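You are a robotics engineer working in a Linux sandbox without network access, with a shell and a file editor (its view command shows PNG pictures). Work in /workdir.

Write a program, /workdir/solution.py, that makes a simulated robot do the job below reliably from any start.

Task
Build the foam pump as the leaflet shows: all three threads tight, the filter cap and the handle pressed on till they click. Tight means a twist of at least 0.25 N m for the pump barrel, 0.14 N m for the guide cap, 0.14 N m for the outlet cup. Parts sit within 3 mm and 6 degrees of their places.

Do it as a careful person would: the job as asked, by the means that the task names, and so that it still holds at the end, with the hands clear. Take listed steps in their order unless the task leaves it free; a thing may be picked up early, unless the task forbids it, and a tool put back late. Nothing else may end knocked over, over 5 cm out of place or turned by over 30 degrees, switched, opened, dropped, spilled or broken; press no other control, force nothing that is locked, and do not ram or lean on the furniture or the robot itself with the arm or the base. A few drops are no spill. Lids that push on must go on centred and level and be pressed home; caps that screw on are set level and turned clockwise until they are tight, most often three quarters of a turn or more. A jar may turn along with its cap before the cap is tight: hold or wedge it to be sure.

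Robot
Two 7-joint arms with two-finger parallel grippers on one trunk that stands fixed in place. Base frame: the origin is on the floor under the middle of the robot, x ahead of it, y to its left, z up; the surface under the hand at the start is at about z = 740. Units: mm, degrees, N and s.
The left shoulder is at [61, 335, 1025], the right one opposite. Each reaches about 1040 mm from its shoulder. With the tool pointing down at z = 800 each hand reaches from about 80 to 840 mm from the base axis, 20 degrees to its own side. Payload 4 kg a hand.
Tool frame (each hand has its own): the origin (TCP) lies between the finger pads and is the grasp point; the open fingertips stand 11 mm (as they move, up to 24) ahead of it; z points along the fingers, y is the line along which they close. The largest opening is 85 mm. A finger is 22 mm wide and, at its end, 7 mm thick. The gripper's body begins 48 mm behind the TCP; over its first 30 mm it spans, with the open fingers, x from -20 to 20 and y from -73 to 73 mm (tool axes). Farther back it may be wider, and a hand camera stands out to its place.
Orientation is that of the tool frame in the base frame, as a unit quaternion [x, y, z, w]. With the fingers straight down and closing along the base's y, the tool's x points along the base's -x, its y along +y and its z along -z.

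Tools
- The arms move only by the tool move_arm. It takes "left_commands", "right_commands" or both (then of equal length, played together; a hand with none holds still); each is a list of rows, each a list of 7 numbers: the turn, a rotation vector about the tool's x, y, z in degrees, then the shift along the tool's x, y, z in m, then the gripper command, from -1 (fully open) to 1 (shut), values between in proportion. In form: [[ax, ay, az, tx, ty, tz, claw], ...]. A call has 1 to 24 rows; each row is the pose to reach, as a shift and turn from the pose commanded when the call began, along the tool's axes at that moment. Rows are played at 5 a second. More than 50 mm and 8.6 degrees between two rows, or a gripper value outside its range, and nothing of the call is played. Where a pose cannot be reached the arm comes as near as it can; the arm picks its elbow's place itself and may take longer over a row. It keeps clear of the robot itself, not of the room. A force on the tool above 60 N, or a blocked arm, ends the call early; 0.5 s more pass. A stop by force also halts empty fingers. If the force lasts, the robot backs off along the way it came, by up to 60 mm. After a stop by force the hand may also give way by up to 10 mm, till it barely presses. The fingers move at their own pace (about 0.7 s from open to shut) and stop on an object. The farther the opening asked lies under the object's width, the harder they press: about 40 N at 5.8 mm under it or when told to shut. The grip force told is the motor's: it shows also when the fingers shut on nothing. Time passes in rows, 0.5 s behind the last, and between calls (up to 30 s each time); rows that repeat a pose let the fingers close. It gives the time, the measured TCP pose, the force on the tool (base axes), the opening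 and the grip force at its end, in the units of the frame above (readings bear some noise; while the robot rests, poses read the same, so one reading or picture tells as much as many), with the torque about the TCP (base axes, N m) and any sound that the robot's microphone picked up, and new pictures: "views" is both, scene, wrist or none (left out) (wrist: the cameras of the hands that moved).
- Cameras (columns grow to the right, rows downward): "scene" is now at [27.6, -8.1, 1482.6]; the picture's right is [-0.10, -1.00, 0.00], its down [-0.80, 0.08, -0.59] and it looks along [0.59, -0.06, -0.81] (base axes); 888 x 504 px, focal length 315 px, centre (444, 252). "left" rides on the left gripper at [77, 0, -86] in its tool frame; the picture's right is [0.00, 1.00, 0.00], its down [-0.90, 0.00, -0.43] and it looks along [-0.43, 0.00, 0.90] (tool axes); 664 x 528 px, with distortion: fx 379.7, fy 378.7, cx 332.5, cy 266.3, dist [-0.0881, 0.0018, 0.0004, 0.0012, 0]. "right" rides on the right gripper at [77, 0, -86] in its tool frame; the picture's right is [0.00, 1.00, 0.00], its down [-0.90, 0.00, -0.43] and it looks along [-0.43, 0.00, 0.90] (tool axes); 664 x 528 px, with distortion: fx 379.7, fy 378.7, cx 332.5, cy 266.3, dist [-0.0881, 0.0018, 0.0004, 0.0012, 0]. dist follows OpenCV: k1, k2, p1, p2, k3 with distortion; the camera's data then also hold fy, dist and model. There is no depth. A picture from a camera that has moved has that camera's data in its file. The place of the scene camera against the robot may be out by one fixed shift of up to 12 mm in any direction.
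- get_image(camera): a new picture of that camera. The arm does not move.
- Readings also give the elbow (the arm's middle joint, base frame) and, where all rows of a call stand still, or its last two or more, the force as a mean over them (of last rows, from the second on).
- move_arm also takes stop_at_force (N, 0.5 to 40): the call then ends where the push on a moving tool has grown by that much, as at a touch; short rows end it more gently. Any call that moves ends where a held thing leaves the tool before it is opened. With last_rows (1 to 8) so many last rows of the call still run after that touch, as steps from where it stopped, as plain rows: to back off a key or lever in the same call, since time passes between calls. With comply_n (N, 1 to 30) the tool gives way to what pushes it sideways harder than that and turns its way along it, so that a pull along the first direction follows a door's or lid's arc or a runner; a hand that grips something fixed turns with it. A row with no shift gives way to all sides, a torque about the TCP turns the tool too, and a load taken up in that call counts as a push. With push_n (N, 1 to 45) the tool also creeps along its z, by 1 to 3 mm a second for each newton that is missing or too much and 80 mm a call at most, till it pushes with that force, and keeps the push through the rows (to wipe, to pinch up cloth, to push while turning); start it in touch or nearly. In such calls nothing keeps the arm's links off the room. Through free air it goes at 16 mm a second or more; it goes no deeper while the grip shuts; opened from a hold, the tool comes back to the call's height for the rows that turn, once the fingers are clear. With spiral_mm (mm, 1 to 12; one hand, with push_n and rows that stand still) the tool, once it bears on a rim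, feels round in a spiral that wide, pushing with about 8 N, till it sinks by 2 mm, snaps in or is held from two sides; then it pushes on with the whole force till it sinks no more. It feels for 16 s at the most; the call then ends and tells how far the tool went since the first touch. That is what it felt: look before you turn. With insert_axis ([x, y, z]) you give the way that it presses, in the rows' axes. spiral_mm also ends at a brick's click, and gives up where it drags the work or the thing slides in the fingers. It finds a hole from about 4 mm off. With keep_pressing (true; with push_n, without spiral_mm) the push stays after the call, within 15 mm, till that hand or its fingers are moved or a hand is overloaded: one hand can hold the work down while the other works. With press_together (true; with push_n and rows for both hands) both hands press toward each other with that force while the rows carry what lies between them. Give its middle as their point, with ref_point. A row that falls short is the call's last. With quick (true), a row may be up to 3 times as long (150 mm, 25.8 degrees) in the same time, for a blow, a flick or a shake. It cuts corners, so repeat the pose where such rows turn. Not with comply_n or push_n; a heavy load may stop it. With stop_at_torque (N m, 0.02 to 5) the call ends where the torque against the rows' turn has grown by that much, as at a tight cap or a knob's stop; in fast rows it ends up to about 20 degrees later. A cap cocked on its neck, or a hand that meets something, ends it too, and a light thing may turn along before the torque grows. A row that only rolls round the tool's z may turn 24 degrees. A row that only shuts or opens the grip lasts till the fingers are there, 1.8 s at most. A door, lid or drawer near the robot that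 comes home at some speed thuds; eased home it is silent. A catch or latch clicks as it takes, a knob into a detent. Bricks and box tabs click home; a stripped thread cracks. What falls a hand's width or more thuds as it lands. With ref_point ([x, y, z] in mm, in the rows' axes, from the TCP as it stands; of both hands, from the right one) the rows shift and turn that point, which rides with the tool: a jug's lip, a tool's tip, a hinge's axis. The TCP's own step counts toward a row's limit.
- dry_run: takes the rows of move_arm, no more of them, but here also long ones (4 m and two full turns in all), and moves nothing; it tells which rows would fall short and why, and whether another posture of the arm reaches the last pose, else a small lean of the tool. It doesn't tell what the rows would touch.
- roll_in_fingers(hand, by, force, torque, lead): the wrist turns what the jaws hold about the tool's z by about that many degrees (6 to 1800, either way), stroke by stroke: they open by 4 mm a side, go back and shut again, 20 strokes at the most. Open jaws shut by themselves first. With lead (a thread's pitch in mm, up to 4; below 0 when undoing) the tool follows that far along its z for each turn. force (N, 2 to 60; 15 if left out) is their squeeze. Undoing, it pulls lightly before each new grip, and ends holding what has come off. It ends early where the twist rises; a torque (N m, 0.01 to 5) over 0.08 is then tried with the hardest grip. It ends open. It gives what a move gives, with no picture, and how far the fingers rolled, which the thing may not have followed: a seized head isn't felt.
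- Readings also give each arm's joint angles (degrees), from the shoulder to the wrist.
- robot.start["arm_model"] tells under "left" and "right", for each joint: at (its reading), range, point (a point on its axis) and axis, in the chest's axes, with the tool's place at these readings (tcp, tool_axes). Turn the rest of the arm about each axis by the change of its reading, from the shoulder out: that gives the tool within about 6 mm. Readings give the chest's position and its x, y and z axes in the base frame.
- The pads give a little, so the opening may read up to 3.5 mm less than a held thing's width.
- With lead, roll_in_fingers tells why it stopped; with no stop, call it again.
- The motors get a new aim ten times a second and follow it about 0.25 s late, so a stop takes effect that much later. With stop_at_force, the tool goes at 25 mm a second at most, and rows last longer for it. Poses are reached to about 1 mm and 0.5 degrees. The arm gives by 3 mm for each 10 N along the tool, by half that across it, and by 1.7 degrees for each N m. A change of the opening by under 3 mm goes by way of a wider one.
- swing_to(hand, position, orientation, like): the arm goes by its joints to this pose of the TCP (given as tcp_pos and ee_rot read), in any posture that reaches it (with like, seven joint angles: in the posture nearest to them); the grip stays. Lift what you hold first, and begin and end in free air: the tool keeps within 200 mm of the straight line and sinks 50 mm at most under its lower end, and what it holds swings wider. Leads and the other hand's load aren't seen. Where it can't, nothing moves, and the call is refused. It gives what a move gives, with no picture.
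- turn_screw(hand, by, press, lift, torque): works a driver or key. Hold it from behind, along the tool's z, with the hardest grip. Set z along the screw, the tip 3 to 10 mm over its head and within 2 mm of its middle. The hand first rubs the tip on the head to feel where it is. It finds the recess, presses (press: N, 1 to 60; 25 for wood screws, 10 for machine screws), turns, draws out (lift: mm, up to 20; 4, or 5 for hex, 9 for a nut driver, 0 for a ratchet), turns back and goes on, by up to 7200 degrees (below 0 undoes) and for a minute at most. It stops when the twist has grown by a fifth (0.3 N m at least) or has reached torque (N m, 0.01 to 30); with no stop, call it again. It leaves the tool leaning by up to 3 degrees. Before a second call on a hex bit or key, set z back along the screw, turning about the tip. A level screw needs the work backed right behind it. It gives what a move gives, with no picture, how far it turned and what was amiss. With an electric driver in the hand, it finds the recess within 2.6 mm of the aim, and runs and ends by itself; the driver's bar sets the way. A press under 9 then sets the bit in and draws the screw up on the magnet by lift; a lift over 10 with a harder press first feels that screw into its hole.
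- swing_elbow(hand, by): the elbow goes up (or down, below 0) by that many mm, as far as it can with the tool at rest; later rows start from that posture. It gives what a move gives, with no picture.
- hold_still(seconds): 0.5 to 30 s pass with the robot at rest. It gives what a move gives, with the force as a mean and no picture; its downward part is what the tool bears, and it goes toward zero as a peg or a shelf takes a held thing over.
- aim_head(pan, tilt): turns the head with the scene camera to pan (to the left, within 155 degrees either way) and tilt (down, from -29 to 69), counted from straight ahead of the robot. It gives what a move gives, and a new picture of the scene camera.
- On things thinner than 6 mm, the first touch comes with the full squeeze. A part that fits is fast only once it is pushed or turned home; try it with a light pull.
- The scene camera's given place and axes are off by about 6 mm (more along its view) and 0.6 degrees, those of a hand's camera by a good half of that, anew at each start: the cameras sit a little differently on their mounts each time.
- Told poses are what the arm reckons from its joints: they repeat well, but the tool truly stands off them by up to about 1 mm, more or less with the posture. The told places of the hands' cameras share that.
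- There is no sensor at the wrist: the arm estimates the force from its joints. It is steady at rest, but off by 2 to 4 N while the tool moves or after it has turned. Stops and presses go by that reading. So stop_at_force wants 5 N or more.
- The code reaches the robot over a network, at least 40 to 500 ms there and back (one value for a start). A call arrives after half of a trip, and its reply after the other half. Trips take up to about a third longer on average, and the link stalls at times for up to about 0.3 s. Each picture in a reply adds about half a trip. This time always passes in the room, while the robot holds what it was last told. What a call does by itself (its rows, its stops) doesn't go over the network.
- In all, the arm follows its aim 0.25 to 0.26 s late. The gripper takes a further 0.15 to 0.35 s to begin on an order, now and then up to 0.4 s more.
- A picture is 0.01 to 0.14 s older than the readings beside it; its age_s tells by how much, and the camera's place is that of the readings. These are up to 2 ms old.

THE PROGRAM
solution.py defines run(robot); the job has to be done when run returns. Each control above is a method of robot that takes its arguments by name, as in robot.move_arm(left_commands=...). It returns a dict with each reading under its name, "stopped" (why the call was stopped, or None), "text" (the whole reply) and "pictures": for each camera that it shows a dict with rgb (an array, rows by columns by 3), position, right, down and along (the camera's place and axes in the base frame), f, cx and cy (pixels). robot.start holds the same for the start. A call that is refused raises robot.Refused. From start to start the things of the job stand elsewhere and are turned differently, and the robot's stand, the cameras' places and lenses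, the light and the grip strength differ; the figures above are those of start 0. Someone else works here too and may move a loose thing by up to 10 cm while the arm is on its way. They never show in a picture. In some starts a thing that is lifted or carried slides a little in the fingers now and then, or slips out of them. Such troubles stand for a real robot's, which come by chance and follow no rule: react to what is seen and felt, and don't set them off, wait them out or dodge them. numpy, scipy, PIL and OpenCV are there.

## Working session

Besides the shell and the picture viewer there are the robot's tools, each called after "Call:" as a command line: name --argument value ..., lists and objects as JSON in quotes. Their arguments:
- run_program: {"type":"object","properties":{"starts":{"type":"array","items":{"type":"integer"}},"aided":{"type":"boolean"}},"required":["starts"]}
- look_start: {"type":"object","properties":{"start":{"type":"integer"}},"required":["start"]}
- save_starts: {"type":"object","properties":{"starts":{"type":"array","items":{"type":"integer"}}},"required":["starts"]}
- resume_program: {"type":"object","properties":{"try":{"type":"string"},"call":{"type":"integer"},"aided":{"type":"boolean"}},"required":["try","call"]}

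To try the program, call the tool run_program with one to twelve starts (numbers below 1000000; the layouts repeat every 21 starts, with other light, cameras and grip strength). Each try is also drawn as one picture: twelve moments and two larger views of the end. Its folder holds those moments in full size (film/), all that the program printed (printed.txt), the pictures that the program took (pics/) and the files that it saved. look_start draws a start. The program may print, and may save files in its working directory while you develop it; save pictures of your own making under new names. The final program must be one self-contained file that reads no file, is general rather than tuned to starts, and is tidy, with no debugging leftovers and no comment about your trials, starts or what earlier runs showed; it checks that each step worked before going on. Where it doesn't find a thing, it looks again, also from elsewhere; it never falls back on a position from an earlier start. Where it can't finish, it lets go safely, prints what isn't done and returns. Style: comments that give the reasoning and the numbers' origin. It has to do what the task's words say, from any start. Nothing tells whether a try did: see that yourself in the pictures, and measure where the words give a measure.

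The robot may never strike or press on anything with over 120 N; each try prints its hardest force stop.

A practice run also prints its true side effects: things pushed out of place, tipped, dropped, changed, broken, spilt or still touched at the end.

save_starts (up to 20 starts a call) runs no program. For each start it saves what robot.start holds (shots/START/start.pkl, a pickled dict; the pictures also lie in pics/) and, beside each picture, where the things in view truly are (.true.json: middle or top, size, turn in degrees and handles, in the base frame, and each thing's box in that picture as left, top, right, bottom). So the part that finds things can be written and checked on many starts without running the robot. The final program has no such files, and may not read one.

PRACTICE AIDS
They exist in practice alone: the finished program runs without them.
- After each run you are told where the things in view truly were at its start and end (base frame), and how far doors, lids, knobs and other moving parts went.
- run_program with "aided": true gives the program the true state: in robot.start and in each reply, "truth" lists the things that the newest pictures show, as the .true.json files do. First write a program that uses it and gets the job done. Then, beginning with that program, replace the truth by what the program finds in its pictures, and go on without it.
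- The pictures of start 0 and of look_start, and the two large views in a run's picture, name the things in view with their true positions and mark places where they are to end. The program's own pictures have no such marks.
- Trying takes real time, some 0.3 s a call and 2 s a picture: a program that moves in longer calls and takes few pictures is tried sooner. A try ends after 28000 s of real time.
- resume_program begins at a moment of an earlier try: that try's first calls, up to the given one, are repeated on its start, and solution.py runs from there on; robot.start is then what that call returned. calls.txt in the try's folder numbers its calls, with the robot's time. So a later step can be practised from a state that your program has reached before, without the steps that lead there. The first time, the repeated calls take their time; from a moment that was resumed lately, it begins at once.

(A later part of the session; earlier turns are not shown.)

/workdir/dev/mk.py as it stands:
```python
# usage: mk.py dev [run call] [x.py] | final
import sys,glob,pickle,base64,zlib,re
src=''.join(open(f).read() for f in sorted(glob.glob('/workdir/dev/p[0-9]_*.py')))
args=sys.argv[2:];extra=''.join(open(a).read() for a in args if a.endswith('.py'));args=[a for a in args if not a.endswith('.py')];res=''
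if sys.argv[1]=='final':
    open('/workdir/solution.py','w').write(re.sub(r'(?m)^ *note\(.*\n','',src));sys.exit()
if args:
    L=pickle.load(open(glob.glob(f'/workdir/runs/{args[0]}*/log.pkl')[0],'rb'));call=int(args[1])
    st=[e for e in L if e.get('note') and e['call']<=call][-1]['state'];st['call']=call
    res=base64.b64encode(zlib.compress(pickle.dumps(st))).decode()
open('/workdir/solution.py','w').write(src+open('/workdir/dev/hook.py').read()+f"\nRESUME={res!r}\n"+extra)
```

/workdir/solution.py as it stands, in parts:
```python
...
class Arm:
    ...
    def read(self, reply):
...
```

```bash
cd /workdir/runs; awk -F'[][|]' '$2>=245 && $2<=300' 019_start7/notes.txt | cut -c1-210; grep -h " insert " 018*/notes.txt 019*/notes.txt | sed 's/^[^ ]* //' | sort | cut -c1-150
```

```text
[246|878s] measure rubber buffer 0.74 [ 503.7 -393.7  739.1]y0 fit=0.49 ERR [-1.3  1.3 -0.7] z740 t0 y99
[246|878s] plan rubber buffer right [-30.   0.   0.] -30 None 0
[254|888s] grip rubber buffer 27.70 30.90 [ 0.5  0.6 -0.4]
[257|895s] hold rubber buffer [-0.4  0.  -0.8]y-0 [-0.5 -0.  -0.7]/1@180 0.68 fit=0.65 ERR [-1.1  0.8 -1. ] z937 t0 y101
[257|895s] base [653.2 -49.1 739.1]y-90 fit=0.61
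[259|899s] insert rubber buffer 0 [ 0.9  0.4 32.2] [ 0.4 -0.8  0.4] None ERR [-0.9  1.3 -1.4] z919 t0 y101
[260|900s] !! rubber buffer: it does not go in
[262|903s] hold rubber buffer [ 0. -0. -0.]y-0 [-0.2 -0.   0.2]/1@-180 0.70 fit=0.68 ERR [-1.2  1.  -1.5] z936 t0 y101
[262|903s] base [653.3 -49.3 739.1]y-90 fit=0.68
[264|910s] insert rubber buffer 0 [-0.5  0.1  0.1] [ 0.3 -0.2  4. ] None ERR [-1.1  0.9 -1.6] z887 t0 y101
[268|915s] base [653.4 -49.1 739.1]y-90 fit=0.65
[268|915s] inspect rubber buffer 0.58 [-0.7  0.1  1.4] fit=0.55 ERR [-1.3  1.  -0.3] z887 t0 y101
[268|915s] step pump handle
[270|920s] measure pump handle 0.74 [ 491.6 -313.3  739.1]y0 fit=0.56 ERR [-1.4  0.7 -0.4] z740 t0 y125
[270|920s] plan pump handle right [-30.   0.   0.] -30 None 0
[274|927s] grip pump handle 47.50 37.10 [ 1.4 -1.5  0.1]
[276|933s] hold pump handle [-0.5  0.1  0.7]y0 [-0.8  0.1  1.1]y-0 0.66 fit=0.67 ERR [-1.1  0.5 -2. ] z935 t0 y125
[276|933s] base [653.2 -49.1 739.1]y-90 fit=0.61
[278|938s] insert pump handle 0 [1.  0.4 0.3] [ 0.9 -1.9  3. ] None ERR [-0.8  1.2 -1.9] z908 t1 y125
[279] heard snap
[282|943s] base [653.7 -48.7 739.1]y-90 fit=0.67
[282|943s] inspect pump handle 0.65 [ 0.1 -1.1  0.5] fit=0.72 ERR [-1.2  1.3 -0.7] z908 t0 y125
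[286|950s] press 14 [ 1.5  0.9 -0.8] [ 0.6  0.6 12.3] None ERR [-1.3  1.3 -0.7] z908 t0 y125
[289|955s] base [653.5 -48.8 739.1]y-90 fit=0.63
[289|955s] inspect pump handle 0.66 [ 0.  -1.   0.1] fit=0.73 ERR [-1.5  1.3 -1. ] z908 t0 y125
[290|960s] !! The pump is built.
insert air filter 2.99 [-0.6 -0.2  2.7] [-1.2  0.4  2. ] None ERR [ 1.5 -1.5 -1.5] z761 t0 y-175
insert air filter 3.22 [-0.   0.2  2.9] [ 1.2  0.6 -0.4] None ERR [-0.1 -0.1 -1.1] z761 t0 y13
insert air filter 3.24 [-0.1 -0.1  2.9] [-0.2 -0.7 -1.6] None ERR [ 0.9 -0.2 -1.4] z761 t0 y-109
insert air filter 3.32 [-0.  -0.   2.6] [-1.7 -3.4  1.2] None ERR [ 0.8  0.9 -2.4] z761 t0 y-118
insert air filter 4.86 [-0.  -0.   4.5] [-1.4  0.6 -0.2] None ERR [ 0.9 -0.4 -0.5] z762 t1 y-109
insert air filter 6.80 [-0.4 -0.   6.7] [0.  1.3 1.5] None ERR [-1.8  0.8 -1.6] z764 t0 y28
insert barrel seal 3.43 [0.1 0.3 3.8] [-1.1  0.7  1.1] None ERR [ 0.2 -0.  -1.1] z771 t1 y-85
insert barrel seal 3.63 [0.6 0.1 3.3] [-0.1 -1.3  1.6] None ERR [ 0.7 -0.5 -0.5] z769 t1 y-85
insert barrel seal 3.84 [-0.4  0.4  3.4] [ 2.7 -0.2 -0.5] None ERR [ 0.4  0.2 -0.1] z769 t1 y-82
insert barrel seal 3.98 [-0.2  0.2  4.1] [-0.4  0.2 -0.1] None ERR [ 0.4  0.1 -0.4] z770 t1 y-90
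insert barrel seal 4.02 [0.1 0.1 3.9] [-0.4  0.8  0.8] None ERR [-0.2 -0.1 -1.6] z770 t2 y-101
insert barrel seal 5.23 [ 0.1 -0.   5.3] [ 0.4 -0.1  1.4] None ERR [ 0.1  0.8 -1.4] z771 t4 y-66
insert filter cap 0 [ 0.3 -0.   1. ] [-1.9 -0.2  4.8] None ERR [-0.   0.5  0. ] z758 t0 y97
insert filter cap 0 [0.2 0.3 1.5] [-2.6  1.1  4.7] None ERR [ 1.1 -1.   0.3] z758 t0 y91
insert filter cap 0 [0.2 0.7 2.1] [-0.9 -0.2  5.7] None ERR [ 0.9 -0.1  0.1] z758 t0 y0
insert filter cap 0 [0.5 0.2 0.9] [-1.2  0.7  4.3] None ERR [-1.   1.2 -1.3] z758 t0 y154
insert filter cap 0 [0.6 0.  1. ] [-1.9 -1.7  3.6] None ERR [ 0.4  0.1 -0.3] z758 t0 y78
insert filter cap 0 [0.8 0.4 1.3] [-0.7 -2.3  1.9] None ERR [0.7 0.3 0.3] z758 t0 y-121
insert guide cap 0 [ 0.3 -0.5  5.6] [-2.1  1.3  9.4] None ERR [ 0.1 -0.5 -0.8] z871 t0 y122
insert guide cap 0 [ 0.4 -0.2  6.5] [1.3 0.1 0.2] None ERR [ 1.4 -0.1 -0.5] z871 t0 y-169
insert guide cap 0 [-0.1  0.1  6.2] [0.  0.1 0.6] None ERR [ 0.9 -1.5 -0.1] z871 t0 y78
insert guide cap 0 [0.2 0.1 5.5] [-2.3 -1.6  9.6] None ERR [-1.3  0.7 -1.7] z871 t0 y-162
insert guide cap 0 [0.3 0.1 5.7] [-0.2 -0.1  1.4] None ERR [-0.3  0.2 -0.3] z871 t0 y-71
insert marble 2.87 [-0.3 -0.1  2.5] [ 0.3  0.9 -0.2] None ERR [ 3.8  1.3 -7.8] z785 t2 y13
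insert marble 3.20 [ 0.2 -0.3  2.7] [ 1.1  0.3 -0.3] None ERR [ 3.2 -2.4 -4.3] z784 t1 y-114
insert marble 4.38 [-0.1  0.1  4.1] [-0.6 -1.6  0.2] None ERR [ 2.7  1.9 -2.9] z783 t0 y12
insert marble 6.22 [0.1 0.1 6.4] [ 1.  -0.3  0.8] None ERR [-0.9  1.4 -1.9] z784 t2 y7
insert marble 7.52 [0.2 0.  7.5] [ 1.4 -0.2  1.9] None ERR [ 0.1  0.2 -1.4] z783 t1 y98
insert marble 7.77 [-0.  -0.7  8.2] [ 0.2 -1.   0.8] None ERR [ 0.3 -0.9 -0.1] z784 t2 y99
insert marble 7.98 [0.1 0.4 8.1] [-0.4 -0.8  0.6] None ERR [ 0.3 -0.7 -3.2] z787 t1 y-164
insert marble 8.23 [ 0.  -0.2  8. ] [ 1.   2.1 -0.8] None ERR [ 0.1  0.6 -1.2] z784 t1 y119
insert marble 8.27 [ 0.9 -0.2  7.4] [0.4 1.4 0.3] None ERR [-0.6 -0.4  0.5] z783 t2 y-20
insert marble 8.30 [-0.7  0.5  8.3] [-0.5  0.5  0.3] None ERR [-0.9  0.1  0.3] z785 t2 y-80
insert marble 8.66 [ 0.  -0.2  8.7] [-1.1 -0.2 -0.1] None ERR [-0.4 -0.1  0.4] z785 t1 y175
insert marble 9.49 [-0.2 -0.3 10. ] [-0.5  0.6  1.9] None ERR [0.2 0.  0. ] z786 t2 y-147
insert outlet cup 0 [-0.   0.2  6.7] [-0.3 -0.9  0.4] None ERR [-0.9  1.3 -1. ] z779 t0 y-19
insert outlet cup 0 [-0.  -0.   7.2] [1.6 1.1 0.4] None ERR [ 0.7 -1.2  0.4] z779 t0 y67
insert outlet cup 0 [-0.1 -0.1  6.6] [1.8 0.6 0. ] None ERR [-0.2  0.3  0.1] z779 t0 y-41
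insert outlet cup 0 [-0.1 -0.1  7.4] [ 1.  -0.4  2.3] None ERR [ 0.4 -0.4 -0. ] z779 t0 y45
insert outlet cup 0 [0.1 0.3 7. ] [1.6 0.5 0.4] None ERR [-0.1  0.2  0.1] z779 t0 y-101
insert outlet cup 0 [0.2 0.5 6.8] [-0.3  0.4 -0.8] None ERR [0.1 0.1 0.3] z779 t0 y43
insert piston 0 [ 0.1 -0.3 -0.6] [0.6 0.6 2.9] None ERR [ 0.2 -0.9 -0. ] z797 t1 y-127
insert piston 0 [ 0.1 -0.6  0.1] [-1.   0.7  2.4] None ERR [ 0.9 -0.1 -0.7] z797 t0 y58
insert piston 0 [ 0.4  0.5 -0.1] [-0.7  2.2  1.7] None ERR [ 0.8  0.7 -0.5] z797 t0 y-15
insert piston 0 [ 0.6  0.3 -0. ] [1.5 0.8 3.9] None ERR [-0.4  0.4  0.5] z797 t0 y29
insert piston 0 [-0.1  0.2 -0.6] [ 0.2 -0.7  1.2] None ERR [ 1.  -0.2 -0.4] z797 t0 y-120
insert piston 0 [-0.3  0.7 -0.1] [-0.9  0.   1.5] None ERR [ 0.6 -0.4  0.1] z797 t0 y-95
insert pump barrel 0 [-0.8 -0.3  6.5] [-0.4 -0.3  0.7] None ERR [-0.1 -0.7  0.6] z778 t0 y-60
insert pump barrel 0 [0.  0.1 6.2] [ 0.3 -0.9  1.7] None ERR [-0.7 -0.2  0.8] z778 t0 y-101
insert pump barrel 0 [0.1 0.5 6.2] [ 0.8  0.  -0.3] None ERR [ 0.  -0.1 -0.5] z778 t0 y31
insert pump barrel 0 [0.2 0.1 6.3] [-0.2 -0.5  1.9] None ERR [-0.7 -0.2 -0.2] z778 t0 y-74
insert pump barrel 0 [0.3 0.4 4.5] [ 0.  -1.1 -0.7] None ERR [ 0.5 -0.4 -1.3] z778 t0 y177
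insert pump barrel 0 [0.3 0.4 5.6] [1.5 1.7 2.7] None ERR [-0.5  0.4  0.1] z778 t0 y-108
insert pump handle 0 [0.6 0.4 0.4] [-1.1  0.2  2.5] None ERR [ 0.5 -0.2 -0.8] z908 t1 y7
insert pump handle 0 [0.7 0.5 0.8] [-0.2 -0.4  3.7] None ERR [ 0.6 -0.7 -1.1] z908 t1 y-39
insert pump handle 0 [0.8 0.4 1.2] [-1.1  1.4  4.1] None ERR [ 0.5 -1.3  0. ] z909 t0 y-33
insert pump handle 0 [0.9 0.  0.7] [0.3 0.3 2.8] None ERR [ 0.1  0.2 -0.1] z908 t1 y105
insert pump handle 0 [1.  0.4 0.3] [ 0.9 -1.9  3. ] None ERR [-0.8  1.2 -1.9] z908 t1 y125
insert rubber buffer 0 [ 0.  -0.3  0.3] [-2.9 -0.1  4.1] None ERR [-0.5  0.3 -0.5] z887 t1 y14
insert rubber buffer 0 [ 0.  -0.6  0.6] [-0.3  1.5  3.8] None ERR [-0.6  0.8  0.2] z887 t0 y-25
insert rubber buffer 0 [ 0.2 -0.1  0.5] [-0.5 -0.7  3.2] None ERR [-0.1 -0.3 -0.9] z887 t0 y-12
insert rubber buffer 0 [ 0.9  0.4 32.2] [ 0.4 -0.8  0.4] None ERR [-0.9  1.3 -1.4] z919 t0 y101
insert rubber buffer 0 [-0.3  0.3 -1.6] [0.5 0.5 0.7] None ERR [ 0.6 -0.5 -3.4] z888 t0 y45
insert rubber buffer 0 [-0.5  0.1  0.1] [ 0.3 -0.2  4. ] None ERR [-1.1  0.9 -1.6] z887 t0 y101
insert valve cage 0 [ 0.3 -0.4 -0.2] [-0.4 -0.4  3.4] None ERR [ 0.3  0.1 -0.8] z778 t0 y38
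insert valve cage 0 [ 0.7  0.2 -0.2] [ 0.1 -0.1  3. ] None ERR [-0.2  0.7 -0.4] z779 t0 y118
insert valve cage 0 [-0.2  0.3 -0.3] [-0.4 -1.4  2.1] None ERR [-1.4  1.2 -1.9] z778 t0 y-152
insert valve cage 0.06 [0.1 0.  0.2] [0.1 1.2 0.5] None ERR [ 0.3 -0.2 -0.5] z778 t0 y-164
insert valve cage 0.09 [ 0.2 -0.1 -0.1] [1.2 0.  1. ] None ERR [ 0.1  0.  -1.4] z779 t0 y-135
insert valve cage 0.12 [ 0.2  0.5 -0.1] [0.5 0.7 1.3] None ERR [-0.6  0.2 -1.5] z778 t0 y101
insert valve cage 0.30 [ 0.1 -0.2  0.5] [-1.3  0.9  1. ] None ERR [-0.2  0.7  0.1] z778 t0 y33
insert valve cage 0.33 [ 0.1 -0.3  0.3] [1.1 3.2 1.2] None ERR [-0.3 -0.7  0. ] z778 t0 y108
insert valve cage 1.04 [ 0.6 -0.1  1.5] [0.5 0.8 0.4] None ERR [ 1.6  0.1 -1.8] z782 t2 y-99
insert valve cage 1.67 [-0.2 -0.1  1.2] [ 0.4 -0.5  1.3] None ERR [ 0.4 -0.4 -0.4] z781 t0 y105
insert valve cage 2.17 [-0.2  0.   2.3] [0.  0.7 1.1] None ERR [-0.1 -0.2 -0.4] z782 t0 y-135
insert valve cage 2.24 [-0.3  0.3  2.2] [ 1.2 -1.6 -0.6] None ERR [ 0.1  0.3 -1.4] z781 t0 y-135
```

```bash
cd /workdir/dev; python3 mk.py final; python3 -c "import ast;ast.parse(open('/workdir/solution.py').read())"; python3 -m pyflakes /workdir/solution.py; wc /workdir/solution.py
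```

```text
 1490  9708 76611 /workdir/solution.py
python3.13: No module named pyflakes
```

Call:
run_program --starts '[42,43,44,46,47,50,51,52,53,55,57,58]'

```text
start 42: the program ran to its end; ended at 992 s after 291 calls; force stops 0; side effects: none; picture: runs/020_start42/film.png
truly, at the start (base frame, mm): marble middle [767.0, 69.0, 748.0], turned 15.0 degrees; valve cage middle [381.0, 59.0, 750.0], turned -19.0 degrees; marble middle [622.0, 176.0, 748.0], turned 131.0 degrees; valve cage middle [688.0, 437.0, 750.0], turned 89.0 degrees; barrel seal middle [530.0, 314.0, 760.0], turned -79.0 degrees; piston middle [717.0, 302.0, 803.0], turned -171.0 degrees; rubber buffer middle [759.0, -189.0, 745.0], turned 134.0 degrees; air filter middle [670.0, -203.0, 753.0], turned -135.0 degrees; pump barrel middle [801.0, 389.0, 792.0], turned -133.0 degrees; guide cap middle [663.0, -435.0, 751.0], turned 148.0 degrees; pump handle middle [817.0, -278.0, 753.0], turned -179.0 degrees; outlet cup middle [726.0, -62.0, 763.0], turned 117.0 degrees; filter cap middle [591.0, -258.0, 755.0], turned 94.0 degrees; parts board middle [540.0, 264.0, 749.0], turned -79.0 degrees; foam pump base middle [605.0, 0.0, 763.0], turned -90.0 degrees
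truly, at the end (base frame, mm): marble middle [604.0, -78.0, 785.0], turned 130.0 degrees; valve cage middle [604.0, -77.0, 789.0], turned 88.0 degrees; barrel seal middle [605.0, 0.0, 769.0], turned -79.0 degrees; rubber buffer middle [605.0, 0.0, 893.0], turned 156.0 degrees; air filter middle [605.0, 78.0, 770.0], turned -133.0 degrees; pump barrel middle [605.0, 0.0, 824.0], turned -146.0 degrees; guide cap middle [605.0, 0.0, 876.0], turned 133.0 degrees; pump handle middle [605.0, 0.0, 921.0], turned 180.0 degrees; outlet cup middle [604.0, -78.0, 797.0], turned 118.0 degrees; filter cap middle [606.0, 78.0, 772.0], turned 94.0 degrees
piston: it slipped out of the fingers
guide cap: it slipped out of the fingers
rubber buffer: it is not where it was
rubber buffer: it does not go in
The pump is built.

start 43: the program ran to its end; ended at 929 s after 275 calls; force stops 0; side effects: none; picture: runs/020_start43/film.png
truly, at the start (base frame, mm): marble middle [732.0, 160.0, 748.0], turned -14.0 degrees; valve cage middle [678.0, 336.0, 750.0], turned -87.0 degrees; marble middle [467.0, 120.0, 748.0], turned -123.0 degrees; valve cage middle [389.0, 203.0, 750.0], turned 147.0 degrees; barrel seal middle [530.0, 295.0, 760.0], turned -81.0 degrees; piston middle [827.0, 263.0, 803.0], turned -45.0 degrees; rubber buffer middle [368.0, -346.0, 745.0], turned 59.0 degrees; air filter middle [608.0, -328.0, 753.0], turned -177.0 degrees; pump barrel middle [649.0, 194.0, 792.0], turned 98.0 degrees; guide cap middle [571.0, -211.0, 751.0], turned 125.0 degrees; pump handle middle [762.0, -369.0, 753.0], turned -14.0 degrees; outlet cup middle [678.0, -233.0, 763.0], turned 120.0 degrees; filter cap middle [751.0, -61.0, 755.0], turned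 -56.0 degrees; parts board middle [538.0, 244.0, 749.0], turned -81.0 degrees; foam pump base middle [605.0, 0.0, 763.0], turned -90.0 degrees
truly, at the end (base frame, mm): marble middle [605.0, -79.0, 785.0], turned -77.0 degrees; valve cage middle [606.0, -78.0, 789.0], turned -87.0 degrees; barrel seal middle [605.0, -1.0, 769.0], turned -81.0 degrees; piston middle [606.0, -1.0, 859.0], turned -60.0 degrees; rubber buffer middle [605.0, -1.0, 893.0], turned 59.0 degrees; air filter middle [605.0, 77.0, 770.0], turned -177.0 degrees; pump barrel middle [605.0, -1.0, 824.0], turned 88.0 degrees; guide cap middle [605.0, -1.0, 876.0], turned 126.0 degrees; pump handle middle [606.0, -1.0, 921.0], turned -14.0 degrees; outlet cup middle [605.0, -79.0, 797.0], turned 121.0 degrees; filter cap middle [605.0, 77.0, 772.0], turned -57.0 degrees
The pump is built.

start 44: the program ran to its end; ended at 930 s after 270 calls; force stops 0; side effects: none; picture: runs/020_start44/film.png
truly, at the start (base frame, mm): marble middle [799.0, 130.0, 748.0], turned -165.0 degrees; valve cage middle [727.0, -41.0, 750.0], turned -118.0 degrees; marble middle [739.0, 26.0, 748.0], turned 131.0 degrees; valve cage middle [737.0, 305.0, 750.0], turned -37.0 degrees; barrel seal middle [444.0, 218.0, 760.0], turned -93.0 degrees; piston middle [722.0, 95.0, 803.0], turned -97.0 degrees; rubber buffer middle [573.0, -388.0, 745.0], turned -21.0 degrees; air filter middle [778.0, -181.0, 753.0], turned 31.0 degrees; pump barrel middle [729.0, 200.0, 792.0], turned -26.0 degrees; guide cap middle [435.0, -72.0, 751.0], turned 176.0 degrees; pump handle middle [435.0, -511.0, 753.0], turned 22.0 degrees; outlet cup middle [526.0, -284.0, 763.0], turned -178.0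 degrees; filter cap middle [668.0, -314.0, 755.0], turned -40.0 degrees; foam pump base middle [605.0, -100.0, 763.0], turned -90.0 degrees
truly, at the end (base frame, mm): marble middle [605.0, -178.0, 785.0], turned 104.0 degrees; valve cage middle [604.0, -178.0, 789.0], turned -69.0 degrees; barrel seal middle [605.0, -100.0, 769.0], turned -92.0 degrees; piston middle [605.0, -100.0, 859.0], turned -127.0 degrees; rubber buffer middle [605.0, -100.0, 893.0], turned -21.0 degrees; air filter middle [604.0, -21.0, 770.0], turned 29.0 degrees; pump barrel middle [605.0, -100.0, 824.0], turned -40.0 degrees; guide cap middle [605.0, -100.0, 876.0], turned 175.0 degrees; pump handle middle [605.0, -100.0, 921.0], turned 22.0 degrees; outlet cup middle [605.0, -178.0, 797.0], turned -176.0 degrees; filter cap middle [605.0, -22.0, 772.0], turned -41.0 degrees
The pump is built.

start 46: the program ran to its end; ended at 929 s after 268 calls; force stops 0; side effects: none; picture: runs/020_start46/film.png
truly, at the start (base frame, mm): marble middle [507.0, -45.0, 748.0], turned -128.0 degrees; valve cage middle [509.0, -102.0, 750.0], turned -121.0 degrees; marble middle [525.0, 352.0, 748.0], turned 164.0 degrees; valve cage middle [743.0, -100.0, 750.0], turned 52.0 degrees; barrel seal middle [483.0, 265.0, 760.0], turned -62.0 degrees; piston middle [742.0, 320.0, 803.0], turned -2.0 degrees; rubber buffer middle [605.0, -428.0, 745.0], turned -6.0 degrees; air filter middle [491.0, -229.0, 753.0], turned -144.0 degrees; pump barrel middle [638.0, 208.0, 792.0], turned 22.0 degrees; guide cap middle [335.0, -365.0, 751.0], turned 151.0 degrees; pump handle middle [409.0, -135.0, 753.0], turned 170.0 degrees; outlet cup middle [568.0, -319.0, 763.0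], turned -176.0 degrees; filter cap middle [678.0, -250.0, 755.0], turned 81.0 degrees; foam pump base middle [605.0, -50.0, 763.0], turned -90.0 degrees; parts board middle [507.0, 220.0, 749.0], turned -62.0 degrees; leaflet middle [911.0, 20.0, 873.0], turned -100.0 degrees
truly, at the end (base frame, mm): marble middle [605.0, -128.0, 785.0], turned -168.0 degrees; valve cage middle [605.0, -127.0, 789.0], turned 50.0 degrees; barrel seal middle [605.0, -50.0, 769.0], turned -62.0 degrees; piston middle [605.0, -50.0, 859.0], turned -2.0 degrees; rubber buffer middle [605.0, -50.0, 893.0], turned -6.0 degrees; air filter middle [604.0, 28.0, 770.0], turned -144.0 degrees; pump barrel middle [605.0, -50.0, 824.0], turned 11.0 degrees; guide cap middle [605.0, -50.0, 876.0], turned 149.0 degrees; pump handle middle [605.0, -50.0, 921.0], turned 170.0 degrees; outlet cup middle [605.0, -128.0, 797.0], turned -173.0 degrees; filter cap middle [605.0, 28.0, 772.0], turned 81.0 degrees
The pump is built.

start 47: the program ran to its end; ended at 950 s after 291 calls; force stops 0; side effects: none; picture: runs/020_start47/film.png
truly, at the start (base frame, mm): marble middle [734.0, 221.0, 748.0], turned 3.0 degrees; valve cage middle [733.0, 71.0, 750.0], turned 124.0 degrees; marble middle [475.0, 436.0, 748.0], turned 98.0 degrees; valve cage middle [736.0, 329.0, 750.0], turned -36.0 degrees; barrel seal middle [570.0, 380.0, 760.0], turned -97.0 degrees; piston middle [367.0, 153.0, 803.0], turned 48.0 degrees; rubber buffer middle [677.0, -308.0, 745.0], turned 32.0 degrees; air filter middle [752.0, -168.0, 753.0], turned 74.0 degrees; pump barrel middle [647.0, 540.0, 792.0], turned -1.0 degrees; guide cap middle [455.0, 47.0, 751.0], turned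 123.0 degrees; pump handle middle [551.0, -174.0, 753.0], turned 124.0 degrees; outlet cup middle [676.0, -175.0, 763.0], turned -39.0 degrees; filter cap middle [696.0, -94.0, 755.0], turned -119.0 degrees; foam pump base middle [605.0, 100.0, 763.0], turned -90.0 degrees; parts board middle [563.0, 329.0, 749.0], turned -97.0 degrees
truly, at the end (base frame, mm): marble middle [605.0, 22.0, 785.0], turned 98.0 degrees; valve cage middle [606.0, 22.0, 789.0], turned -36.0 degrees; barrel seal middle [606.0, 100.0, 769.0], turned -97.0 degrees; rubber buffer middle [605.0, 100.0, 893.0], turned 47.0 degrees; air filter middle [605.0, 178.0, 770.0], turned 102.0 degrees; pump barrel middle [605.0, 100.0, 824.0], turned -11.0 degrees; guide cap middle [605.0, 100.0, 876.0], turned 123.0 degrees; pump handle middle [605.0, 100.0, 921.0], turned 124.0 degrees; outlet cup middle [605.0, 22.0, 797.0], turned -38.0 degrees; filter cap middle [605.0, 178.0, 772.0], turned -88.0 degrees; parts board middle [563.0, 329.0, 749.0], turned -97.0 degrees
The pump is built.

start 50: the program ran to its end; ended at 906 s after 267 calls; force stops 0; side effects: none; picture: runs/020_start50/film.png
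truly, at the start (base frame, mm): marble middle [718.0, 263.0, 748.0], turned -144.0 degrees; valve cage middle [728.0, 75.0, 750.0], turned -19.0 degrees; marble middle [456.0, 370.0, 748.0], turned 9.0 degrees; valve cage middle [661.0, 349.0, 750.0], turned 91.0 degrees; barrel seal middle [583.0, 358.0, 760.0], turned -106.0 degrees; piston middle [757.0, 339.0, 803.0], turned -124.0 degrees; rubber buffer middle [726.0, -81.0, 745.0], turned 180.0 degrees; air filter middle [528.0, -157.0, 753.0], turned -164.0 degrees; pump barrel middle [708.0, 498.0, 792.0], turned 118.0 degrees; guide cap middle [399.0, 113.0, 751.0], turned -50.0 degrees; pump handle middle [444.0, -127.0, 753.0], turned -42.0 degrees; outlet cup middle [678.0, -388.0, 763.0], turned -146.0 degrees; filter cap middle [361.0, -195.0, 755.0], turned -44.0 degrees; parts board middle [569.0, 309.0, 749.0], turned -106.0 degrees; foam pump base middle [605.0, 50.0, 763.0], turned -90.0 degrees
truly, at the end (base frame, mm): valve cage middle [604.0, -28.0, 789.0], turned -17.0 degrees; marble middle [605.0, -28.0, 785.0], turned 20.0 degrees; barrel seal middle [606.0, 50.0, 769.0], turned -107.0 degrees; rubber buffer middle [605.0, 50.0, 893.0], turned 180.0 degrees; air filter middle [605.0, 127.0, 770.0], turned -162.0 degrees; pump barrel middle [605.0, 50.0, 824.0], turned 104.0 degrees; guide cap middle [605.0, 50.0, 876.0], turned -52.0 degrees; pump handle middle [606.0, 51.0, 921.0], turned -42.0 degrees; outlet cup middle [605.0, -28.0, 797.0], turned -146.0 degrees; filter cap middle [606.0, 128.0, 772.0], turned -48.0 degrees
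pump barrel: it is not where it was
The pump is built.

start 51: the program ran to its end; ended at 958 s after 283 calls; force stops 0; side effects: none; picture: runs/020_start51/film.png
truly, at the start (base frame, mm): marble middle [455.0, 267.0, 748.0], turned 57.0 degrees; valve cage middle [718.0, 264.0, 750.0], turned 83.0 degrees; marble middle [494.0, 26.0, 748.0], turned -81.0 degrees; valve cage middle [747.0, 312.0, 750.0], turned -23.0 degrees; barrel seal middle [604.0, 233.0, 760.0], turned -100.0 degrees; piston middle [722.0, -6.0, 803.0], turned 146.0 degrees; rubber buffer middle [690.0, -211.0, 745.0], turned 13.0 degrees; air filter middle [608.0, -361.0, 753.0], turned 119.0 degrees; pump barrel middle [820.0, 335.0, 792.0], turned 139.0 degrees; guide cap middle [557.0, -452.0, 751.0], turned -46.0 degrees; pump handle middle [433.0, -459.0, 753.0], turned -26.0 degrees; outlet cup middle [689.0, -304.0, 763.0], turned 123.0 degrees; filter cap middle [443.0, -181.0, 755.0], turned 29.0 degrees; parts board middle [595.0, 183.0, 749.0], turned -100.0 degrees; foam pump base middle [605.0, -50.0, 763.0], turned -90.0 degrees
truly, at the end (base frame, mm): marble middle [605.0, -50.0, 784.0], turned 74.0 degrees; valve cage middle [605.0, -50.0, 788.0], turned 82.0 degrees; marble middle [605.0, -128.0, 785.0], turned -96.0 degrees; valve cage middle [605.0, -128.0, 789.0], turned -22.0 degrees; barrel seal middle [605.0, -51.0, 769.0], turned -103.0 degrees; piston middle [605.0, -50.0, 859.0], turned 146.0 degrees; rubber buffer middle [605.0, -50.0, 893.0], turned 14.0 degrees; air filter middle [605.0, 28.0, 770.0], turned 117.0 degrees; pump barrel middle [605.0, -50.0, 824.0], turned 127.0 degrees; guide cap middle [605.0, -50.0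, 876.0], turned -46.0 degrees; pump handle middle [605.0, -50.0, 921.0], turned -26.0 degrees; outlet cup middle [605.0, -128.0, 797.0], turned 124.0 degrees; filter cap middle [605.0, 28.0, 772.0], turned 28.0 degrees
The pump is built.

start 52: the program ran to its end; ended at 900 s after 269 calls; force stops 0; side effects: none; picture: runs/020_start52/film.png
truly, at the start (base frame, mm): marble middle [460.0, 151.0, 748.0], turned -63.0 degrees; valve cage middle [790.0, 245.0, 750.0], turned -85.0 degrees; marble middle [686.0, 5.0, 748.0], turned 84.0 degrees; valve cage middle [622.0, 347.0, 750.0], turned 101.0 degrees; barrel seal middle [483.0, 400.0, 760.0], turned -72.0 degrees; piston middle [682.0, 226.0, 803.0], turned 57.0 degrees; rubber buffer middle [540.0, -136.0, 745.0], turned -84.0 degrees; air filter middle [721.0, 75.0, 753.0], turned 132.0 degrees; pump barrel middle [690.0, 329.0, 792.0], turned -18.0 degrees; guide cap middle [429.0, 65.0, 751.0], turned -74.0 degrees; pump handle middle [407.0, -377.0, 753.0], turned -110.0 degrees; outlet cup middle [621.0, -229.0, 763.0], turned -110.0 degrees; filter cap middle [419.0, -32.0, 755.0], turned -98.0 degrees; parts board middle [499.0, 351.0, 749.0], turned -72.0 degrees; foam pump base middle [605.0, 50.0, 763.0], turned -90.0 degrees
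truly, at the end (base frame, mm): valve cage middle [605.0, -28.0, 789.0], turned -84.0 degrees; marble middle [605.0, -28.0, 785.0], turned 76.0 degrees; barrel seal middle [604.0, 50.0, 769.0], turned -71.0 degrees; rubber buffer middle [605.0, 50.0, 893.0], turned -84.0 degrees; air filter middle [604.0, 128.0, 770.0], turned 132.0 degrees; pump barrel middle [605.0, 50.0, 824.0], turned -29.0 degrees; guide cap middle [605.0, 50.0, 876.0], turned -73.0 degrees; pump handle middle [605.0, 50.0, 921.0], turned -110.0 degrees; outlet cup middle [605.0, -28.0, 797.0], turned -108.0 degrees; filter cap middle [605.0, 128.0, 773.0], turned -97.0 degrees; parts board middle [499.0, 351.0, 749.0], turned -72.0 degrees
The pump is built.

start 53: the program ran to its end; ended at 971 s after 282 calls; force stops 0; side effects: none; picture: runs/020_start53/film.png
truly, at the start (base frame, mm): valve cage middle [663.0, 105.0, 750.0], turned -156.0 degrees; marble middle [486.0, -20.0, 748.0], turned 178.0 degrees; valve cage middle [505.0, -209.0, 750.0], turned 30.0 degrees; barrel seal middle [485.0, 257.0, 760.0], turned -66.0 degrees; piston middle [740.0, -74.0, 803.0], turned -59.0 degrees; rubber buffer middle [607.0, -450.0, 745.0], turned -7.0 degrees; air filter middle [853.0, -346.0, 753.0], turned -57.0 degrees; pump barrel middle [664.0, 208.0, 792.0], turned -85.0 degrees; guide cap middle [597.0, -351.0, 751.0], turned -175.0 degrees; pump handle middle [753.0, -461.0, 753.0], turned 139.0 degrees; outlet cup middle [541.0, -433.0, 763.0], turned 116.0 degrees; filter cap middle [747.0, -249.0, 755.0], turned -54.0 degrees; parts board middle [506.0, 211.0, 749.0], turned -66.0 degrees; foam pump base middle [605.0, -100.0, 763.0], turned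 -90.0 degrees
truly, at the end (base frame, mm): valve cage middle [605.0, -178.0, 789.0], turned 172.0 degrees; marble middle [605.0, -178.0, 785.0], turned -106.0 degrees; valve cage middle [605.0, -100.0, 788.0], turned 31.0 degrees; barrel seal middle [605.0, -101.0, 769.0], turned -66.0 degrees; piston middle [605.0, -100.0, 859.0], turned -60.0 degrees; rubber buffer middle [605.0, -100.0, 893.0], turned -7.0 degrees; air filter middle [605.0, -22.0, 770.0], turned -58.0 degrees; pump barrel middle [605.0, -100.0, 824.0], turned -97.0 degrees; guide cap middle [605.0, -100.0, 876.0], turned -174.0 degrees; pump handle middle [605.0, -101.0, 921.0], turned 138.0 degrees; outlet cup middle [605.0, -178.0, 797.0], turned 117.0 degrees; filter cap middle [605.0, -22.0, 772.0], turned -54.0 degrees
The pump is built.

start 55: the program ran to its end; ended at 916 s after 283 calls; force stops 0; side effects: none; picture: runs/020_start55/film.png
truly, at the start (base frame, mm): valve cage middle [548.0, 79.0, 750.0], turned -141.0 degrees; marble middle [725.0, 382.0, 748.0], turned 82.0 degrees; valve cage middle [747.0, 98.0, 750.0], turned 20.0 degrees; barrel seal middle [518.0, 391.0, 760.0], turned -56.0 degrees; piston middle [475.0, 65.0, 803.0], turned -74.0 degrees; rubber buffer middle [705.0, -128.0, 745.0], turned 100.0 degrees; air filter middle [799.0, 56.0, 753.0], turned -158.0 degrees; pump barrel middle [752.0, 253.0, 792.0], turned -7.0 degrees; guide cap middle [615.0, -157.0, 751.0], turned -164.0 degrees; pump handle middle [384.0, -81.0, 753.0], turned -99.0 degrees; outlet cup middle [713.0, -349.0, 763.0], turned 116.0 degrees; filter cap middle [619.0, -256.0, 755.0], turned -97.0 degrees; foam pump base middle [655.0, 50.0, 763.0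], turned -90.0 degrees; parts board middle [547.0, 349.0, 749.0], turned -56.0 degrees
truly, at the end (base frame, mm): marble middle [654.0, -28.0, 785.0], turned 77.0 degrees; valve cage middle [653.0, -27.0, 789.0], turned 18.0 degrees; barrel seal middle [654.0, 50.0, 769.0], turned -56.0 degrees; rubber buffer middle [654.0, 50.0, 893.0], turned 118.0 degrees; air filter middle [654.0, 128.0, 770.0], turned -157.0 degrees; pump barrel middle [654.0, 50.0, 824.0], turned -20.0 degrees; guide cap middle [654.0, 50.0, 876.0], turned -147.0 degrees; pump handle middle [654.0, 50.0, 921.0], turned -99.0 degrees; outlet cup middle [654.0, -28.0, 797.0], turned 118.0 degrees; filter cap middle [655.0, 129.0, 773.0], turned -68.0 degrees; parts board middle [547.0, 349.0, 749.0], turned -56.0 degrees
The pump is built.

start 57: the program ran to its end; ended at 946 s after 274 calls; force stops 0; side effects: none; picture: runs/020_start57/film.png
truly, at the start (base frame, mm): marble middle [462.0, 101.0, 748.0], turned 83.0 degrees; valve cage middle [606.0, 349.0, 750.0], turned 122.0 degrees; marble middle [685.0, 77.0, 748.0], turned 85.0 degrees; valve cage middle [597.0, 278.0, 750.0], turned 107.0 degrees; barrel seal middle [511.0, 305.0, 760.0], turned -89.0 degrees; piston middle [759.0, 300.0, 803.0], turned 79.0 degrees; rubber buffer middle [485.0, -132.0, 745.0], turned -47.0 degrees; air filter middle [580.0, -422.0, 753.0], turned -138.0 degrees; pump barrel middle [624.0, 181.0, 792.0], turned -74.0 degrees; guide cap middle [532.0, -213.0, 751.0], turned 27.0 degrees; pump handle middle [376.0, -372.0, 753.0], turned 39.0 degrees; outlet cup middle [651.0, -167.0, 763.0], turned -70.0 degrees; filter cap middle [689.0, -240.0, 755.0],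 turned 169.0 degrees; parts board middle [513.0, 254.0, 749.0], turned -89.0 degrees; foam pump base middle [605.0, 0.0, 763.0], turned -90.0 degrees
truly, at the end (base frame, mm): valve cage middle [605.0, -78.0, 789.0], turned 140.0 degrees; marble middle [605.0, -78.0, 785.0], turned 89.0 degrees; barrel seal middle [605.0, 0.0, 769.0], turned -88.0 degrees; rubber buffer middle [605.0, 0.0, 893.0], turned -46.0 degrees; air filter middle [604.0, 78.0, 770.0], turned -136.0 degrees; pump barrel middle [605.0, 0.0, 824.0], turned -85.0 degrees; guide cap middle [605.0, 0.0, 876.0], turned 26.0 degrees; pump handle middle [605.0, 0.0, 921.0], turned 39.0 degrees; outlet cup middle [605.0, -78.0, 797.0], turned -86.0 degrees; filter cap middle [605.0, 78.0, 772.0], turned 169.0 degrees
The pump is built.

start 58: the program ran to its end; ended at 1006 s after 295 calls; force stops 0; side effects: none; picture: runs/020_start58/film.png
truly, at the start (base frame, mm): marble middle [683.0, 349.0, 748.0], turned 144.0 degrees; valve cage middle [711.0, 494.0, 750.0], turned -26.0 degrees; marble middle [812.0, 379.0, 748.0], turned -99.0 degrees; valve cage middle [633.0, 259.0, 750.0], turned 12.0 degrees; barrel seal middle [450.0, 350.0, 760.0], turned -99.0 degrees; piston middle [554.0, 496.0, 803.0], turned 99.0 degrees; rubber buffer middle [699.0, 84.0, 745.0], turned -180.0 degrees; air filter middle [856.0, -180.0, 753.0], turned 98.0 degrees; pump barrel middle [716.0, 190.0, 792.0], turned 43.0 degrees; guide cap middle [342.0, -161.0, 751.0], turned 66.0 degrees; pump handle middle [576.0, -223.0, 753.0], turned 115.0 degrees; outlet cup middle [453.0, -176.0, 763.0], turned 153.0 degrees; filter cap middle [604.0, -131.0, 755.0], turned -175.0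 degrees; parts board middle [442.0, 300.0, 749.0], turned -99.0 degrees; foam pump base middle [605.0, 100.0, 763.0], turned -90.0 degrees
truly, at the end (base frame, mm): marble middle [605.0, 22.0, 785.0], turned 116.0 degrees; valve cage middle [606.0, 22.0, 789.0], turned -26.0 degrees; barrel seal middle [605.0, 99.0, 769.0], turned -100.0 degrees; rubber buffer middle [605.0, 99.0, 893.0], turned 180.0 degrees; air filter middle [606.0, 178.0, 770.0], turned 99.0 degrees; pump barrel middle [605.0, 100.0, 824.0], turned 33.0 degrees; guide cap middle [605.0, 100.0, 876.0], turned 67.0 degrees; pump handle middle [606.0, 100.0, 921.0], turned 130.0 degrees; outlet cup middle [605.0, 22.0, 797.0], turned 155.0 degrees; filter cap middle [605.0, 178.0, 772.0], turned -146.0 degrees; parts board middle [442.0, 300.0, 749.0], turned -99.0 degrees
barrel seal: it does not go in
filter cap: it does not go in
The pump is built.
```

```bash
cp /workdir/solution.py /workdir/dev/old/final_v1.py; ls /workdir/runs/020_start42 /workdir/runs/020_start42/film; cat /workdir/runs/020_start42/printed.txt; head -30 /workdir/runs/020_start42/calls.txt | cut -c1-250
```

```text
/workdir/runs/020_start42:
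calls.txt
film
film.png
pics
printed.txt
solution.py

/workdir/runs/020_start42/film:
00_0s.png
01_21s.png
02_77s.png
03_99s.png
04_130s.png
05_167s.png
06_235s.png
07_292s.png
08_425s.png
09_604s.png
10_872s.png
11_992s.png
piston: it slipped out of the fingers
guide cap: it slipped out of the fingers
rubber buffer: it is not where it was
rubber buffer: it does not go in
The pump is built.
1 1.6 s swing_to
2 3.6 s swing_to
3 4.6 s move_arm
4 5.4 s move_arm
5 7.4 s move_arm
6 8.2 s move_arm
7 11.6 s move_arm
8 13.6 s move_arm
9 14.4 s move_arm
10 16.3 s move_arm
11 17.1 s move_arm
12 20.5 s move_arm
13 21.5 s get_image
14 34.7 s move_arm
15 35.6 s move_arm
16 55.3 s move_arm
17 56.1 s move_arm
18 59.0 s move_arm
19 60.6 s move_arm
20 61.8 s move_arm
21 65.3 s move_arm
22 66.1 s move_arm
23 68.6 s move_arm
24 69.6 s move_arm
25 70.7 s move_arm
26 71.9 s move_arm
27 73.3 s move_arm
28 74.4 s move_arm
29 77.0 s move_arm
30 77.9 s move_arm
```

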